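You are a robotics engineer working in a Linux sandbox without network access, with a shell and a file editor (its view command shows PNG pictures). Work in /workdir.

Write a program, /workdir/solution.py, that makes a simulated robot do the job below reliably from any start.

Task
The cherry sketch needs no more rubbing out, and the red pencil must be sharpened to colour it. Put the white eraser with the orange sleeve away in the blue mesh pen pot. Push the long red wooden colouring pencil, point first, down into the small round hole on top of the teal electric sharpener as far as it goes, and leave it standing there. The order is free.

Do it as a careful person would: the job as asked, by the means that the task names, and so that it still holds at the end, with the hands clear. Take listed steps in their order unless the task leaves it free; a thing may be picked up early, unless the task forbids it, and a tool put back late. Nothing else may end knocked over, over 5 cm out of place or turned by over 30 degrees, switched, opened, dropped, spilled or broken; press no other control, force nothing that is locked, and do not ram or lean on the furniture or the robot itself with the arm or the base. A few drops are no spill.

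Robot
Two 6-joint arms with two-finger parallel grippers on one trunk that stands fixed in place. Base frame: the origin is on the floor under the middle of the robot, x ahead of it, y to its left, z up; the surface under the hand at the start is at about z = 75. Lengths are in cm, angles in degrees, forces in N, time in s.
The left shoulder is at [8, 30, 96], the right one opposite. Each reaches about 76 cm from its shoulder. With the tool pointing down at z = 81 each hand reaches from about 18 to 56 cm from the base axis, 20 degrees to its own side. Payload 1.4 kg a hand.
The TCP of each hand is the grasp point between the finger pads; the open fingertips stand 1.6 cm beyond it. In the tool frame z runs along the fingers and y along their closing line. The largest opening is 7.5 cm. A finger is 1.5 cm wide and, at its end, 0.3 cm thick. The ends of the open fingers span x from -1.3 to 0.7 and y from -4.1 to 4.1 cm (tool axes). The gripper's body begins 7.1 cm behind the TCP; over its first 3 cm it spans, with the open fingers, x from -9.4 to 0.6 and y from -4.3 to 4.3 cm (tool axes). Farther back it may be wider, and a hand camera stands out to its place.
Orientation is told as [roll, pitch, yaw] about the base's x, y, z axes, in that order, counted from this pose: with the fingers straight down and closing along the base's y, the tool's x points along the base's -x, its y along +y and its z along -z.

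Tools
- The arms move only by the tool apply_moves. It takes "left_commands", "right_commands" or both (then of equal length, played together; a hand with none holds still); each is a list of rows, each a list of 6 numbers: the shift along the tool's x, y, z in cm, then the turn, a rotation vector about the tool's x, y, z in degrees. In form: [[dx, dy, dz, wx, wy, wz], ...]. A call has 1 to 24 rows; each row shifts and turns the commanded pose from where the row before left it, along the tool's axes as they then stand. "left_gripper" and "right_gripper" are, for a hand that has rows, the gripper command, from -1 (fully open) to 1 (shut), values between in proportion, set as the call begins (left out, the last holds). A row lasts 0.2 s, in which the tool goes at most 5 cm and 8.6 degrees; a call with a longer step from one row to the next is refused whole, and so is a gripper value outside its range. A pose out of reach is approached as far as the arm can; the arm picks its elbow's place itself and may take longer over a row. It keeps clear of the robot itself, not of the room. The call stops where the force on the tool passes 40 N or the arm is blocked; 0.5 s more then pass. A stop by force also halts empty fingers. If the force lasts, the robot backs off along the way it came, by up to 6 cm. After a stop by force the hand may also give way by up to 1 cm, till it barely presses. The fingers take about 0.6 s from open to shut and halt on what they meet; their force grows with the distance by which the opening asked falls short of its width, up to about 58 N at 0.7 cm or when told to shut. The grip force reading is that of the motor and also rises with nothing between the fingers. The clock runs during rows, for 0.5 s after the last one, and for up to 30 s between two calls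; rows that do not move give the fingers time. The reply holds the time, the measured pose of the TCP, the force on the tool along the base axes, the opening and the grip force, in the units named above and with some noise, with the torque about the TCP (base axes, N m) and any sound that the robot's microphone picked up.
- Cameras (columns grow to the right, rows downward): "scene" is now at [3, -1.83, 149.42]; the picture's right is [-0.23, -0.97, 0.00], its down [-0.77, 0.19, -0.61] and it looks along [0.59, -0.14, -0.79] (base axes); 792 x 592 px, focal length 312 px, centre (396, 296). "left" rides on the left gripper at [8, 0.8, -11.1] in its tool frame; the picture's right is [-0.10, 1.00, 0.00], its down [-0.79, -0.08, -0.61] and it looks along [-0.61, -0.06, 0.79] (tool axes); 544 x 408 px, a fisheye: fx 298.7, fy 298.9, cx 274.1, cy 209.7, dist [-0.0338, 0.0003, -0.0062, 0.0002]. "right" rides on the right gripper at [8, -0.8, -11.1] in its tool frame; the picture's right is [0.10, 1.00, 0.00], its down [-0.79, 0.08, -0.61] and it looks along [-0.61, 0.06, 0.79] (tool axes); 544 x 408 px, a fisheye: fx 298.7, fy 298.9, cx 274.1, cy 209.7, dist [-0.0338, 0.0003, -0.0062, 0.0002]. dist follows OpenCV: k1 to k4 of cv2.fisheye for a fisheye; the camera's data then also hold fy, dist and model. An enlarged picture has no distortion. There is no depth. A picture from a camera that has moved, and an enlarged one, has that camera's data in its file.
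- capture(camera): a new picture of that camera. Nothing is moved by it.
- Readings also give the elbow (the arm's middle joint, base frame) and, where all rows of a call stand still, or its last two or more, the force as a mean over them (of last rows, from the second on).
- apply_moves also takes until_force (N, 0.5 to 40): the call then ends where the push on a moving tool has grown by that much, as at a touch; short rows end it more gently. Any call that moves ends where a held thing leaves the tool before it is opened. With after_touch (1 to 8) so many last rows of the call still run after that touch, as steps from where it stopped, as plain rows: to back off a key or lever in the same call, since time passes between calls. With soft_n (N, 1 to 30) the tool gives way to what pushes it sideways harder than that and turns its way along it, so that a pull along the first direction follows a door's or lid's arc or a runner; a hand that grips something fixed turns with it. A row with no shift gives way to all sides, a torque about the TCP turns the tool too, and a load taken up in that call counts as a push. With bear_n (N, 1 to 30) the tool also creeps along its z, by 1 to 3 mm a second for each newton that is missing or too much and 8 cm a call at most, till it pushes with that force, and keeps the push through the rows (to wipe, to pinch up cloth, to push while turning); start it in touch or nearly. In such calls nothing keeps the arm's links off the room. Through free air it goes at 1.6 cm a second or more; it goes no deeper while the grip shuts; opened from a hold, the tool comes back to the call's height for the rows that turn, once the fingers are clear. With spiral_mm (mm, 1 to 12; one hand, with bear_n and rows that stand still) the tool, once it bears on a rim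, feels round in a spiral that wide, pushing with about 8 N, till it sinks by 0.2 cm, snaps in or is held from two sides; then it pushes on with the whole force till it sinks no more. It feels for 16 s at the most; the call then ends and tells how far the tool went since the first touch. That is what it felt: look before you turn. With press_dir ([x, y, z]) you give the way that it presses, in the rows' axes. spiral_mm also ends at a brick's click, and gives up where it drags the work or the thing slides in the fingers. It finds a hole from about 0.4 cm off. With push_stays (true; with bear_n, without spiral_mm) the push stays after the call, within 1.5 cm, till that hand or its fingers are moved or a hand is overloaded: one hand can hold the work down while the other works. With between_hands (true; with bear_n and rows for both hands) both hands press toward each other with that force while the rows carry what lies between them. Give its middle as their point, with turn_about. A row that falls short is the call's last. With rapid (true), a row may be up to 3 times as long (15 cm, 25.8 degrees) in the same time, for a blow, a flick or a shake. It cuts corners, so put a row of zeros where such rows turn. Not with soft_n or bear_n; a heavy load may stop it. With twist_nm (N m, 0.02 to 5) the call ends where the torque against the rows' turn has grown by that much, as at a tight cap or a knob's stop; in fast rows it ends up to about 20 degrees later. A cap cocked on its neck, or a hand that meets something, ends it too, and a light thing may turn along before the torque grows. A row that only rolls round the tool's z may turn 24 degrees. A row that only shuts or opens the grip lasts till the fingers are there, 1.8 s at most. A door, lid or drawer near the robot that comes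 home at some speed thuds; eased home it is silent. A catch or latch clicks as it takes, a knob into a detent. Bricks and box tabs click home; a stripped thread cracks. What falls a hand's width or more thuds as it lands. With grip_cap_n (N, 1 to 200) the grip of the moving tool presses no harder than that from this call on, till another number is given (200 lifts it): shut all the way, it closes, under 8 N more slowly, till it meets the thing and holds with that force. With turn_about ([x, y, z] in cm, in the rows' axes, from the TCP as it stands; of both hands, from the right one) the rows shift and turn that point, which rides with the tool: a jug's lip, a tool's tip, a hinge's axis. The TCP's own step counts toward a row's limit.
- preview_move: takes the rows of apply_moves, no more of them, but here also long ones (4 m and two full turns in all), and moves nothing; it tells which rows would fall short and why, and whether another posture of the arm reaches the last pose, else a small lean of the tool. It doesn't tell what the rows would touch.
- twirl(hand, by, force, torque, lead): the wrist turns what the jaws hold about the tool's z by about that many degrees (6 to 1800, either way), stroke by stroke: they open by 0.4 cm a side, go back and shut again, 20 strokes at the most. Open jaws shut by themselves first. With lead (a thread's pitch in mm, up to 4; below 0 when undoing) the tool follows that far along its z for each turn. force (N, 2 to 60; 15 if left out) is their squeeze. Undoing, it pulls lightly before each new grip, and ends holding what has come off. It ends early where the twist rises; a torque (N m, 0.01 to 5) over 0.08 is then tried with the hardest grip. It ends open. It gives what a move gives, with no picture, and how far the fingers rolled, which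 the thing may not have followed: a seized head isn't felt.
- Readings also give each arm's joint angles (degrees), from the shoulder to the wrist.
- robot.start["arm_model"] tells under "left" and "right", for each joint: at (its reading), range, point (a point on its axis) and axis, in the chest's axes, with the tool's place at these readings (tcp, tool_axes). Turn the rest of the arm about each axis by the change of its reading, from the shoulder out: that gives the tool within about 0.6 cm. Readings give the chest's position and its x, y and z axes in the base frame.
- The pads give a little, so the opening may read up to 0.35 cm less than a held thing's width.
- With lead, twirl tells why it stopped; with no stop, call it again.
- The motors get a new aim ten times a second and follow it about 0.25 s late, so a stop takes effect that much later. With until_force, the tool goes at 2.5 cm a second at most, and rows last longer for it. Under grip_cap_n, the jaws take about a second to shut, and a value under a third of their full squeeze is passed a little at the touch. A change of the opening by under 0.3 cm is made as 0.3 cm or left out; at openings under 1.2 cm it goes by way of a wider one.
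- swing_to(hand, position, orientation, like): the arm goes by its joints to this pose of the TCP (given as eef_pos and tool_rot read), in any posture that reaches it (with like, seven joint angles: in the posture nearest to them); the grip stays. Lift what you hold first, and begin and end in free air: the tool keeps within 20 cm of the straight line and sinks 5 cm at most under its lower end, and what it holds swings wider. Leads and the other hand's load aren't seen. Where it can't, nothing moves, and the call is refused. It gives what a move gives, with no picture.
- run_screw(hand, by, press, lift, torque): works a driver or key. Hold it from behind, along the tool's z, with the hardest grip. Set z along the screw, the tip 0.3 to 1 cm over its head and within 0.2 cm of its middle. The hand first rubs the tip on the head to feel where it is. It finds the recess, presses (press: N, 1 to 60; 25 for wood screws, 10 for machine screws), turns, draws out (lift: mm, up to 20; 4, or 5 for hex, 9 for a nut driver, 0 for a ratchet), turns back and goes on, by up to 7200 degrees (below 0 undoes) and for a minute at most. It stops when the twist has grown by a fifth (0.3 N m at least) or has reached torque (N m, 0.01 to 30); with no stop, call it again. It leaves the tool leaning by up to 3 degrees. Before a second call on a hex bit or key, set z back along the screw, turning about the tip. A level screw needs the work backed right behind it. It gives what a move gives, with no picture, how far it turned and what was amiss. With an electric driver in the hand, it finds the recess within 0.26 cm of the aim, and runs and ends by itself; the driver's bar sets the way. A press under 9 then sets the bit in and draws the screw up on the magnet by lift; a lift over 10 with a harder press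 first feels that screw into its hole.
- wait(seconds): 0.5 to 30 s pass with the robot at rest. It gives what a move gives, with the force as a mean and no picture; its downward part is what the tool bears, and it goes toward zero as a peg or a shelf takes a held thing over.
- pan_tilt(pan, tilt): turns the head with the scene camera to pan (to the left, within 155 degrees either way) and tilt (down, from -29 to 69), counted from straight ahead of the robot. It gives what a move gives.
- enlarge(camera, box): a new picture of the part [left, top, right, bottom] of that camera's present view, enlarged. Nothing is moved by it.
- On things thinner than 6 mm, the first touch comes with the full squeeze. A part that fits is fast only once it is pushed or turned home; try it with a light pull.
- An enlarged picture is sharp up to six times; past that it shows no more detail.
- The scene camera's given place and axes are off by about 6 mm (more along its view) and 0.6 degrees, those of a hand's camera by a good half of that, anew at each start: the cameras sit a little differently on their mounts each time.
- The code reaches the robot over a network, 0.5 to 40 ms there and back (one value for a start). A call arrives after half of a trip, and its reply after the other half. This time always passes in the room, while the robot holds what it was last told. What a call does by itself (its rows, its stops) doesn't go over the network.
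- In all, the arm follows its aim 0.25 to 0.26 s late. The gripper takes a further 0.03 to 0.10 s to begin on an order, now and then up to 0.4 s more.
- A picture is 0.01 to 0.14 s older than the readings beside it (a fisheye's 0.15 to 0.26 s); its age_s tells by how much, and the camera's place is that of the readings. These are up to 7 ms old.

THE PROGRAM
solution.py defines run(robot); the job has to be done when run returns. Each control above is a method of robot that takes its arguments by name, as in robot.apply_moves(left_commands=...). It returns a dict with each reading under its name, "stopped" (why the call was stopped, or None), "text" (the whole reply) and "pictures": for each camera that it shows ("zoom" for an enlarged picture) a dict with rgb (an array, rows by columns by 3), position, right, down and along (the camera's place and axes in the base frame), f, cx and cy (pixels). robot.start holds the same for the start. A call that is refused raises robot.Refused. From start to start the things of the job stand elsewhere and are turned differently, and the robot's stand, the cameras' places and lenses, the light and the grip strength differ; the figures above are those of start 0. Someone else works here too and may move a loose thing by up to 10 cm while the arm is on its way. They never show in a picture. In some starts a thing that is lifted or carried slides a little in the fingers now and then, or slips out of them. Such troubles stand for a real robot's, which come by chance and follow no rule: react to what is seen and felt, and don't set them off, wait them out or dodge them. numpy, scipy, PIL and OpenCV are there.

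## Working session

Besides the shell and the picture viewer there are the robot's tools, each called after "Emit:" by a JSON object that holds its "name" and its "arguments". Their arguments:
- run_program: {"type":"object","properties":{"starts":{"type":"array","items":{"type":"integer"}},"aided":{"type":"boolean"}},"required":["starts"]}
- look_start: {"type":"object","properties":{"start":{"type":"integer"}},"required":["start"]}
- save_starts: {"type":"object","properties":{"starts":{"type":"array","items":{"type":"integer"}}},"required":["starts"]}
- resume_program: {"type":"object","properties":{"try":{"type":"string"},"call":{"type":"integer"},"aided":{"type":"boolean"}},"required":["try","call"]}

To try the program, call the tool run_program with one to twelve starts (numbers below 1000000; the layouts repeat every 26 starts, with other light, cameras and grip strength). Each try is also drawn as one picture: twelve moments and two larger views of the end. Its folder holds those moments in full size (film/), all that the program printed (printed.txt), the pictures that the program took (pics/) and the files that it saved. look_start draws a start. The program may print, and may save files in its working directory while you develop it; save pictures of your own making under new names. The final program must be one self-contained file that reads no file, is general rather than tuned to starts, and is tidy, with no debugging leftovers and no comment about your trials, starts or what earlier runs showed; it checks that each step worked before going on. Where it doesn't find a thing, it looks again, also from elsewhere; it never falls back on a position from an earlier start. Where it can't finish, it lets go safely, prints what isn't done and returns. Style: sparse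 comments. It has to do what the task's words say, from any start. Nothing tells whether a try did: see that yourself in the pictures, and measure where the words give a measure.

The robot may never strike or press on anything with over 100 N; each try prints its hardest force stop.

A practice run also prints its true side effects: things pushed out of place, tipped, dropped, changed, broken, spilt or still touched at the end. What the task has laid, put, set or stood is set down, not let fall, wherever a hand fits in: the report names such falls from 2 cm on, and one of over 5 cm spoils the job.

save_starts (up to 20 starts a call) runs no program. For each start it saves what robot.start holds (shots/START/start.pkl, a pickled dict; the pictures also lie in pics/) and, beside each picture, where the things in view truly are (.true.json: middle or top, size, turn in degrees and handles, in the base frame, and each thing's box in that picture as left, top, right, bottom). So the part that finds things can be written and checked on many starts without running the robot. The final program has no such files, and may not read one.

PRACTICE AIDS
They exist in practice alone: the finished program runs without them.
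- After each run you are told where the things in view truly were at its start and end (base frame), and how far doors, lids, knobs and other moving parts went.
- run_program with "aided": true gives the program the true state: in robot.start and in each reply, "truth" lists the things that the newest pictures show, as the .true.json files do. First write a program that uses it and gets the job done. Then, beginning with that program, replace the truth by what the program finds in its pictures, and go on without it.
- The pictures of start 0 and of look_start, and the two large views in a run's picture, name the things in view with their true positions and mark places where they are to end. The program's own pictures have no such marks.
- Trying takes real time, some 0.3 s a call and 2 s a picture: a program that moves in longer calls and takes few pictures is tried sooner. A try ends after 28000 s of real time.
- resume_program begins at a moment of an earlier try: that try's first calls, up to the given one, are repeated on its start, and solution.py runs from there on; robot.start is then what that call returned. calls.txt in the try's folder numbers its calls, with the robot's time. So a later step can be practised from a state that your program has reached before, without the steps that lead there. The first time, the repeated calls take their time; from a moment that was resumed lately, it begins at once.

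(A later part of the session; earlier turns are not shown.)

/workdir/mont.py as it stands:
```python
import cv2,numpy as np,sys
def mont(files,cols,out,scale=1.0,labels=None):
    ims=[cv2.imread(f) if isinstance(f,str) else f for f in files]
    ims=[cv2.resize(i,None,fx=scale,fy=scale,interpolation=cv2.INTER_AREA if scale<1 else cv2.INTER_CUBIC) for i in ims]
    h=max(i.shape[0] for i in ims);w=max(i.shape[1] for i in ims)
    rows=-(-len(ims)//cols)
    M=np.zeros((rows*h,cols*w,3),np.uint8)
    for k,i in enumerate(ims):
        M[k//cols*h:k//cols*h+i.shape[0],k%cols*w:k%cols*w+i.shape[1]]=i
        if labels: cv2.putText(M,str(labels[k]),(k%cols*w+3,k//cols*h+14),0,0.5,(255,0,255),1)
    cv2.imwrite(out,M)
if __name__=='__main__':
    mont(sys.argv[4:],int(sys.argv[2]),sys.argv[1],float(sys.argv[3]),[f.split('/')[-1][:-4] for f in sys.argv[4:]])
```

```bash
cd /workdir && wc -l src/*; cut -c1-230 runs/007_start40/log.txt | sed 's/array//g; s/  */ /g' | head -130
```

```text
  217 src/a_geom.py
  369 src/b_see.py
  195 src/c_rig.py
  190 src/d_plan.py
   14 src/dbg.py
  385 src/e_job.py
 1370 total
 mv l 1.8 at [39.65 30.01 93.93] err [-0.21 0. -0.57] 1.0 F [4.6, 0.3, -0.7] w 7.5 
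 mv r 3.5 at [ 39.52 -30.3 93.88] err [-0.22 -0.04 -0.57] 1.1 F [0.2, 0.4, -2.4] w 7.5 
 mv l 5.7 at [36.61 46.29 93.74] err [ 0.01 0.02 -0.27] 0.6 F [4.2, 2.2, -0.1] w 7.5 
 mv r 8.0 at [ 36.6 -46.32 93.85] err [ 0. -0.05 -0.16] 0.7 F [3.1, -0.4, 0.2] w 7.5 
search sharpener [56. -6. 75.] Sharpener(mouth=([50.21, 20.01, 86.8 ]), facing=([ 0.5 , -0.87, 0. ]))
search pen pot [56. -6. 75.] [ 46.22 -25.83 84.8 ]
orange in pot 0.0
 eraser? [52.39 -7.68 75.6 ] Bar(centre=([53.58, -7.61, 75.44]), along=([ 0.94, -0.34, 0. ]), size=(5.0, 2.1, 1.2), down=([-0., -0., -1.])) 1.01
search eraser [56. -6. 75.] Bar(centre=([53.58, -7.61, 75.44]), along=([ 0.94, -0.34, 0. ]), size=(5.0, 2.1, 1.2), down=([-0., -0., -1.]))
 mv r 14.2 at [ 36.59 -46.31 93.84] err [-0.01 -0.04 -0.17] 0.6 F [2.9, -1.0, 0.0] w 5.5 
grasp right 1.55 [53.07 -7.42 76.73] 20.0 5.5 6.0
 mv r 18.1 at [53.12 -6.89 83.37] err [0.05 0.53 0.64] 0.9 F [-6.5, -4.9, 0.5] w 5.5 
 sight eraser Bar(centre=([54.87, -7.11, 74.72]), along=([ 0.92, -0.38, 0. ]), size=(5.0, 2.1, 1.2), down=([-0., -0., -1.])) 1.02
grasp right 2.46 [54.37 -6.9 76.73] 20.0 5.5 3.0
 mv r 20.8 at [54.13 -6.65 80.17] err [-0.24 0.25 0.44] 0.9 F [-7.3, -3.7, 0.7] w 5.5 
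 sight eraser Bar(centre=([54.81, -7.32, 75.05]), along=([ 0.92, -0.38, 0. ]), size=(5.0, 2.1, 1.2), down=([-0., -0., -1.])) 1.02
 mv r 23.2 at [54.47 -6.98 79.17] err [-0.07 0.38 0.44] 0.7 F [-2.6, 0.3, 0.8] w 5.5 
 mv r 24.5 at [54.53 -6.99 77.89] err [-0.01 0.37 0.76] 0.8 F [0.4, -0.2, 2.3] w 5.5 
 mv r 25.6 at [54.58 -6.99 77.11] err [0.04 0.37 0.68] 0.8 F [-0.5, -0.4, 1.6] w 5.5 
 mv r 26.8 at [54.69 -6.96 76.8 ] err [0.15 0.4 1.07] 1.0 F [-0.3, 0.5, 2.3] w 5.5 
 mv r 27.9 at [54.72 -6.98 76.76] err [0.18 0.38 1.73] 1.0 F [-3.4, -0.2, 6.1] w 5.47 
 mv r 28.9 at [54.68 -6.97 76.83] err [0.14 0.39 0.45] 1.0 F [-2.3, -1.3, 2.0] w 5.5 
 lower: off 0.1
 mv r 30.4 at [54.76 -7.02 76.85] err [0.22 0.34 0.47] 1.0 F [-4.6, -1.9, 1.0] w 1.76 
 mv r 32.1 at [54.06 -7.41 79.61] err [-0.48 -0.05 -1.27] 1.4 F [0.4, -0.2, -2.3] w 1.76 true [53.6, -7.3, 78.3] -22.0 4 inhand [ 1. -0.05 -0.16]
 mv r 35.5 at [ 46.8 -25.57 89.07] err [0. 0.08 0.22] 0.3 F [2.4, 1.6, 0.9] w 1.76 true [46.2, -25.6, 88.0] 10.0 8 inhand [ 0.98 0.07 -0.36]
pot [ 47.45 -25.54 84.8 ] [ 47.11 -25.63 84.75] Goal(cost=np.float64(1.3769392725838587), position=([ 46.8 , -25.65, 82.6 ]), axes=([[-0.95, -0.17, 0.25],
 [-0.17, 0.98, 0.04],
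 [-0.26, 0. , -0.97]]))
 mv r 36.5 at [ 46.31 -25.73 87.82] err [-0.15 0.09 -0.03] 0.6 F [3.8, -0.3, 0.6] w 1.76 true [45.7, -25.8, 86.8] 10.0 8 inhand [ 0.98 0.04 -0.41]
 mv r 37.7 at [ 46.69 -25.75 87.23] err [0.13 0.08 0.68] 0.6 F [2.2, 1.0, 2.1] w 1.76 true [46.2, -25.8, 86.2] 10.0 7 inhand [ 0.88 0.04 -0.38]
 mv r 38.8 at [ 46.54 -25.78 86.11] err [0.15 0.05 0.86] 0.5 F [2.3, 0.1, 4.8] w 1.76 true [46.0, -25.8, 85.1] 10.0 7 inhand [ 0.91 0.08 -0.41]
 mv r 40.0 at [ 46.62 -25.75 85.83] err [0.29 0.05 1.88] 0.8 F [4.7, 1.2, 9.0] w 1.76 true [46.1, -25.8, 84.9] 10.0 11 inhand [ 0.88 0.04 -0.49]
 mv r 41.1 at [ 46.22 -25.85 83.02] err [ 0. -0.06 0.37] 0.3 F [0.0, 0.5, 1.3] w 1.76 true [45.7, -25.9, 82.1] 10.0 12 inhand [ 0.87 0.04 -0.49]
 mv r 42.1 at [ 46.44 -25.81 82.6 ] err [ 0.06 -0.09 0.42] 0.3 F [-1.9, -0.1, 1.0] w 1.76 true [45.9, -25.8, 81.6] 10.0 12 inhand [ 0.9 0.11 -0.42]
 mv r 43.4 at [ 46.47 -25.81 82.49] err [ 0.09 -0.09 0.31] 0.5 F [-1.8, 0.8, 1.2] w 2.76 
 mv r 44.4 at [ 46.47 -25.81 82.49] err [ 0.09 -0.09 0.31] 0.5 F [-2.7, 0.5, 1.2] w 2.76 
 mv r 46.9 at [ 46.2 -25.77 89.52] err [-0.18 -0.05 -0.66] 1.1 F [0.2, 0.1, -1.4] w 2.76 
orange in pot 0.48
 mv r 48.7 at [ 46.21 -25.73 95.48] err [-0.17 -0.01 -0.7 ] 1.1 F [-1.3, -0.3, -2.7] w 2.76 
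 mv r 51.1 at [ 36.63 -46.1 93.92] err [ 0.03 0.17 -0.09] 0.6 F [2.2, 0.4, 0.2] w 2.76 
search sharpener [56. -6. 75.] Sharpener(mouth=([50.2 , 20.01, 86.8 ]), facing=([ 0.5 , -0.87, 0. ]))
search pen pot [56. -6. 75.] [ 45.72 -25.78 84.8 ]
orange in pot 1.4
search sharpener [56. -6. 75.] Sharpener(mouth=([50.2, 20. , 86.8]), facing=([ 0.5 , -0.87, 0. ]))
search pen pot [56. -6. 75.] [ 45.72 -25.77 84.8 ]
 pencil? Shaft(ends=([[45.8 , 2.65, 75.4 ],
 [61.3 , 2.65, 75.4 ]]), width=np.float64(0.65), seen=np.float64(15.450000000000001), wood=([ 1. , -0.5]))
search pencil [56. -6. 75.] Bar(centre=([52.65, 2.65, 75.4 ]), along=([-1., 0., 0.]), size=(17.1, 0.75, 0.75), down=([-0., -0., -1.]))
 mv r 54.7 at [ 36.63 -46.08 93.94] err [ 0.03 0.19 -0.07] 0.5 F [2.4, -0.3, 0.6] w 3.56 
grasp right 2.13 [47.8 2.65 76.73] 20.0 3.6 6.0
 mv r 58.9 at [47.83 2.64 83.18] err [ 0.03 -0.01 0.45] 0.5 F [-5.6, -5.2, -0.2] w 3.56 
 sight pencil Shaft(ends=([[46.56, 3.65, 75.4 ],
 [61.96, 3.62, 75.4 ]]), width=np.float64(0.55), seen=np.float64(12.4), wood=([1. , 0.88]))
grasp right 2.58 [48.56 3.65 76.73] 20.0 3.6 3.0
 mv r 60.5 at [48.4 3.6 80.08] err [-0.16 -0.05 0.35] 0.3 F [-8.4, -7.9, -1.1] w 3.56 
 sight pencil Shaft(ends=([[46.56, 3.6 , 75.4 ],
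 [58.46, 3.58, 75.4 ]]), width=np.float64(0.6000000000000001), seen=np.float64(11.15), wood=([1. , 0.74]))
 mv r 61.7 at [48.72 3.8 79.35] err [-0.01 0.16 0.62] 0.4 F [-1.2, -1.5, 1.5] w 3.56 
 mv r 62.6 at [48.43 3.51 78.56] err [-0.14 0.07 -0.17] 0.3 F [4.1, 3.3, -0.4] w 3.56 
 mv r 63.5 at [48.45 3.53 79.15] err [-0.25 -0. -0.37] 0.6 F [-3.4, -3.6, -1.3] w 3.56 
 mv r 64.9 at [48.73 3.74 78.51] err [0.03 0.21 0.59] 0.5 F [-0.7, -0.2, 1.2] w 3.56 
 mv r 66.0 at [48.86 3.77 77.63] err [0.16 0.24 0.9 ] 0.8 F [-0.2, 0.0, 1.0] w 3.56 
 mv r 67.2 at [48.83 3.81 76.97] err [0.13 0.28 0.94] 0.6 F [-2.9, -2.3, 2.2] w 3.56 
 mv r 68.3 at [48.84 3.81 76.94] err [0.14 0.28 1.61] 0.6 F [3.7, 3.7, 4.7] w 3.56 
 mv r 69.3 at [48.83 3.81 76.99] err [0.13 0.28 0.69] 0.6 F [1.3, 1.0, 2.1] w 3.56 
 lower: off 0.26
 mv r 70.8 at [48.94 4. 76.97] err [0.24 0.47 0.67] 1.3 F [0.7, 0.9, 1.6] w 0.69 
 mv r 72.6 at [48.3 3.35 79.79] err [-0.4 -0.18 -1.01] 1.3 F [-1.1, -1.2, -2.1] w 0.69 true [52.8, 3.2, 78.0] -90.0 88 inhand [ 0.42 -0.13 0.24]
 mv l 75.6 at [36.56 46.32 93.79] err [-0.04 0.05 -0.22] 0.3 F [2.1, 1.0, 0.8] w 4.49 
 mv r 78.6 at [46.58 -7.32 83.16] err [-0.21 0.11 -0.56] 0.8 F [2.8, 2.5, -2.1] w 0.67 true [50.5, -5.1, 83.9] -60.0 118 inhand [ 0.6 -0.03 0.02]
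 mv l 83.1 at [52.18 1.63 88.15] err [0.03 0.16 0.38] 0.8 F [-6.5, 0.4, 0.8] w 4.49 
 sight offered Shaft(ends=([[44.32, -8.62, 82.17],
 [56.25, -1.76, 89.19]]), width=np.float64(0.55), seen=np.float64(13.950000000000001), wood=([ 0.78, -0.5 ])) 1.63 12.64
 mv l 84.8 at [51.41 -1.94 88.01] err [0.29 0.13 1.01] 1.3 F [0.8, 0.7, 2.0] w 4.49 
 mv l 85.7 at [51.05 -1.98 87.2 ] err [0.19 0.05 0.83] 0.9 F [-0.5, 1.3, 0.6] w 4.49 
 sight offered Shaft(ends=([[44.07, -8.76, 82.25],
 [56.16, -1.81, 89.25]]), width=np.float64(0.6000000000000001), seen=np.float64(14.100000000000001), wood=([ 0.98, -0.5 ])) 0.19 12.63
 mv l 87.4 at [50.85 -5.03 85.82] err [-0.05 0.21 0.53] 0.5 F [-5.3, 2.6, 1.5] w 4.49 
 mv l 88.3 at [51.24 -5.21 86.17] err [0.1 0.19 0.57] 1.0 F [-6.6, 2.9, 1.1] w 4.49 
 mv l 89.9 at [51.33 -5.24 86.15] err [0.19 0.16 0.55] 0.7 F [-1.9, 1.4, 1.7] w 0.6 
 mv r 91.6 at [46.58 -7.41 83.15] err [-0.21 0.02 -0.57] 0.8 F [0.9, 1.3, -2.1] w 2.97 
 mv r 93.5 at [43.26 -9.3 87.19] err [ 0.12 0.24 -0.07] 0.2 F [2.8, 2.5, -1.5] w 2.97 
 mv r 97.0 at [ 36.45 -46.18 93.99] err [-0.15 0.09 -0.02] 0.4 F [-2.2, 1.9, -1.8] w 2.97 
 mv l 101.0 at [ 51.25 20.37 100.84] err [ 0.03 -0.26 -0.22] 0.8 F [3.2, -0.2, 1.5] w 0.6 true [51.4, 20.5, 97.7] -57.0 180 inhand [0.93 0.24 1.15]
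 mv r 102.6 at [ 36.46 -46.21 94. ] err [-0.14 0.06 -0.01] 0.4 F [-0.2, 1.5, -0.2] w 7.46 
 mv r 107.2 at [49.11 9.73 97.66] err [ 0.1 -0.36 0.65] 0.6 F [-7.5, -4.8, -3.2] w 7.46 
 upright [50.18 20. 86.8 ] [ 3.03 -0.66 149.22] [ 3.76 0.29 149.19] 0.04 Shaft(ends=([[50.99, 20.87, 90.5 ],
 [51.02, 20.81, 98.65]]), width=np.float64(0.75), seen=np.float64(8.1), wood=([0.89, 0. ]))
 upright [50.92 22.76 86.8 ] [48.42 -3.88 98.38] [48.58 -3.13 98.54] 2.55 Shaft(ends=([[51.24, 20.92, 90.48],
 [51.3 , 20.91, 98.47]]), width=np.float64(0.75), seen=np.float64(7.9), wood=([1., 0.]))
align [0.28 0.04 1.96] [-0.01 0. -1. ] 0.47
 mv l 108.4 at [50.92 20.31 99.67] err [-0.03 -0.29 -0.44] 1.0 F [9.0, -0.4, 2.1] w 0.6 true [51.1, 20.6, 96.5] -57.0 179 inhand [1.01 0.38 1.09]
 upright [50.18 20. 86.8 ] [ 3.03 -0.66 149.22] [ 3.73 0.29 149.17] 0.07 Shaft(ends=([[50.92, 21.03, 89.04],
 [50.96, 20.95, 97.23]]), width=np.float64(0.65), seen=np.float64(8.15), wood=([0.93, 0. ]))
 upright [50.92 22.78 86.8 ] [48.42 -3.88 98.39] [48.58 -3.09 98.53] 2.58 Shaft(ends=([[50.93, 20.95, 89.3 ],
 [51.01, 20.94, 97.3 ]]), width=np.float64(0.75), seen=np.float64(7.8500000000000005), wood=([1., 0.]))
align [-0.03 0.1 0.76] [-0.01 0.01 -1. ] 0.68
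 mv l 110.0 at [50.9 20.42 98.47] err [-0.05 -0.18 -0.04] 0.6 F [1.9, 0.1, 1.3] w 0.6 true [51.0, 20.6, 95.4] -57.0 180 inhand [0.92 0.22 1.05]
 mv l 111.3 at [50.88 20.43 97.39] err [-0.07 -0.17 0.48] 0.5 F [-0.1, -0.1, 1.9] w 0.6 true [51.1, 20.6, 94.3] -57.0 179 inhand [0.9 0.28 1.11]
 mv l 112.6 at [51. 20.36 96.6 ] err [ 0.05 -0.24 1.29] 1.2 F [-1.1, 0.4, 5.2] w 0.6 true [51.2, 20.5, 93.6] -55.0 179 inhand [0.84 0.24 1.04]
 mv l 113.8 at [51.1 20.03 95.73] err [ 0.15 -0.57 1.32] 2.1 F [0.9, 0.8, 3.5] w 0.6 true [51.3, 20.3, 92.7] -54.0 177 inhand [0.95 0.33 0.93]
 mv l 114.9 at [51.14 20.1 94.7 ] err [ 0.19 -0.5 0.99] 1.8 F [0.7, -0.4, 1.8] w 0.6 true [51.3, 20.3, 91.7] -54.0 177 inhand [0.9 0.26 0.96]
 mv l 116.1 at [51.18 20.04 94.6 ] err [ 0.23 -0.56 1.59] 2.2 F [0.6, -0.8, 6.0] w 0.6 true [51.3, 20.3, 91.6] -54.0 176 inhand [0.95 0.25 0.88]
 mv l 117.8 at [51.4 19.51 94.41] err [ 0.45 -1.09 3.8 ] 5.4 F [-5.2, 1.4, 12.0] w 0.6 true [51.6, 19.8, 91.6] -54.0 173 inhand [0.85 0.32 0.67]
 mv l 119.2 at [51.19 19.9 94.62] err [ 0.24 -0.7 0.9 ] 3.1 F [-2.5, 0.3, 0.8] w 0.6 true [51.3, 20.1, 91.6] -54.0 175 inhand [0.96 0.21 0.89]
 lower: off -0.49
 mv l 120.7 at [50.82 20.34 93.82] err [-0.13 -0.26 0.1 ] 0.8 F [-4.4, -0.6, -1.1] w 5.0 
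 mv l 123.2 at [46.19 26.72 94.47] err [ 0.39 -0.01 -0.25] 0.4 F [4.5, 0.1, 0.5] w 5.0 
 mv l 127.0 at [36.6 46.07 93.88] err [ 0. -0.2 -0.13] 0.5 F [-3.1, -2.5, -1.6] w 5.0 
TROUBLE the sharpener's mouth is not in sight
 mv r 131.7 at [ 36.64 -46.15 93.95] err [ 0.04 0.12 -0.06] 0.6 F [0.9, -0.3, -0.5] w 7.46 
search pen pot [56. -6. 75.] [ 45.72 -25.78 84.8 ]
 pencil? Shaft(ends=([[57.91, 23.41, 75.4 ],
 [75.1 , 28.93, 75.4 ]]), width=np.float64(0.8500000000000001), seen=np.float64(12.25), wood=([ 0. , -0.5]))
 pencil? Shaft(ends=([[ 73.09, -7.88, 75.4 ],
 [ 72.48, -22.62, 75.4 ]]), width=np.float64(0.75), seen=np.float64(2.9000000000000004), wood=([-0.5, -0.5]))
 pencil? Shaft(ends=([[ 75.74, -7.96, 75.4 ],
 [ 74.81, -22.43, 75.4 ]]), width=np.float64(0.55), seen=np.float64(3.35), wood=([ 0.03, -0.5 ]))
search pencil [56. -6. 75.] None
 pencil? Shaft(ends=([[ 73.06, -7.94, 75.4 ],
 [ 72.49, -22.63, 75.4 ]]), width=np.float64(0.75), seen=np.float64(2.95), wood=([-0.48, -0.5 ]))
 pencil? Shaft(ends=([[ 75.79, -7.82, 75.4 ],
 [ 75.02, -22.5 , 75.4 ]]), width=np.float64(0.55), seen=np.float64(7.300000000000001), wood=([-0.42, -0.5 ]))
 pencil? Shaft(ends=([[ 74.26, -13.71, 75.4 ],
 [ 73.8 , -22.5 , 75.4 ]]), width=np.float64(0.75), seen=np.float64(3.45), wood=([-0.5, -0.5]))
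search pencil [54. -2. 75.] None
 pencil? Shaft(ends=([[57.92, 23.41, 75.4 ],
 [75.11, 28.93, 75.4 ]]), width=np.float64(0.9), seen=np.float64(12.850000000000001), wood=([ 0. , -0.5]))
search pencil [54. 22. 75.] None
```

View /workdir/runs/007_start40/film.png

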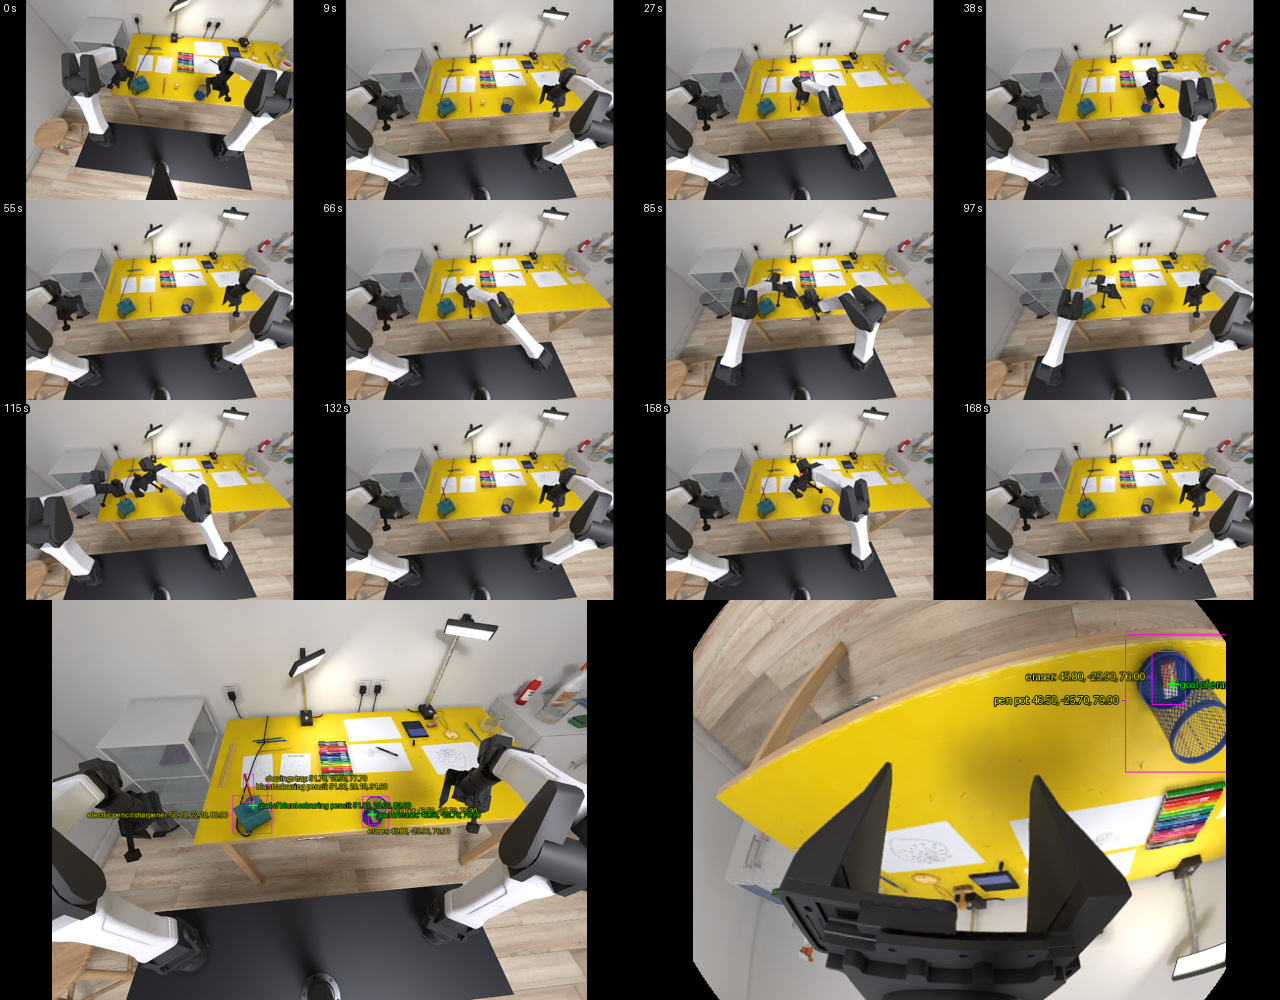

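```bash
cd /workdir && P=runs/007_start40/pics; ls $P | grep png | tr '\n' ' '; grep -n "enlarge\|capture" runs/007_start40/calls.txt | head -12 | cut -c1-120
```

```text
000_left.png 000_right.png 000_scene.png 007_scene.png 008_zoom.png 009_zoom.png 010_zoom.png 014_right.png 017_right.png 029_right.png 041_zoom.png 045_zoom.png 046_zoom.png 047_zoom.png 048_zoom.png 052_right.png 055_right.png 072_left.png 076_left.png 089_zoom.png 090_zoom.png 093_zoom.png 094_zoom.png 108_zoom.png 111_zoom.png 112_zoom.png 113_zoom.png 114_zoom.png 115_zoom.png 116_zoom.png 117_zoom.png 118_zoom.png 119_zoom.png 120_zoom.png 121_zoom.png 122_zoom.png 123_zoom.png 124_zoom.png 126_right.png 129_right.png 131_right.png 133_right.png 136_zoom.png 137_zoom.png 138_zoom.png 139_zoom.png 140_zoom.png 141_zoom.png 142_zoom.png 143_zoom.png 144_zoom.png 145_zoom.png 146_zoom.png 147_zoom.png 148_zoom.png 149_zoom.png 151_right.png 154_right.png 156_right.png 158_right.png 161_zoom.png 6:6 9.1 s capture
7:7 9.2 s enlarge
8:8 9.7 s enlarge
9:9 9.9 s enlarge
12:12 18.2 s capture
14:14 20.8 s capture
24:24 35.5 s capture
34:34 46.9 s enlarge
37:37 51.2 s enlarge
38:38 51.9 s enlarge
39:39 52.0 s enlarge
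40:40 52.9 s enlarge
```

```bash
cd /workdir && P=runs/007_start40/pics; python3 mont.py v/a.png 4 0.65 $P/008_zoom.png $P/017_right.png $P/029_right.png $P/041_zoom.png $P/046_zoom.png $P/093_zoom.png $P/094_zoom.png $P/108_zoom.png
```

```text
(no output)
```

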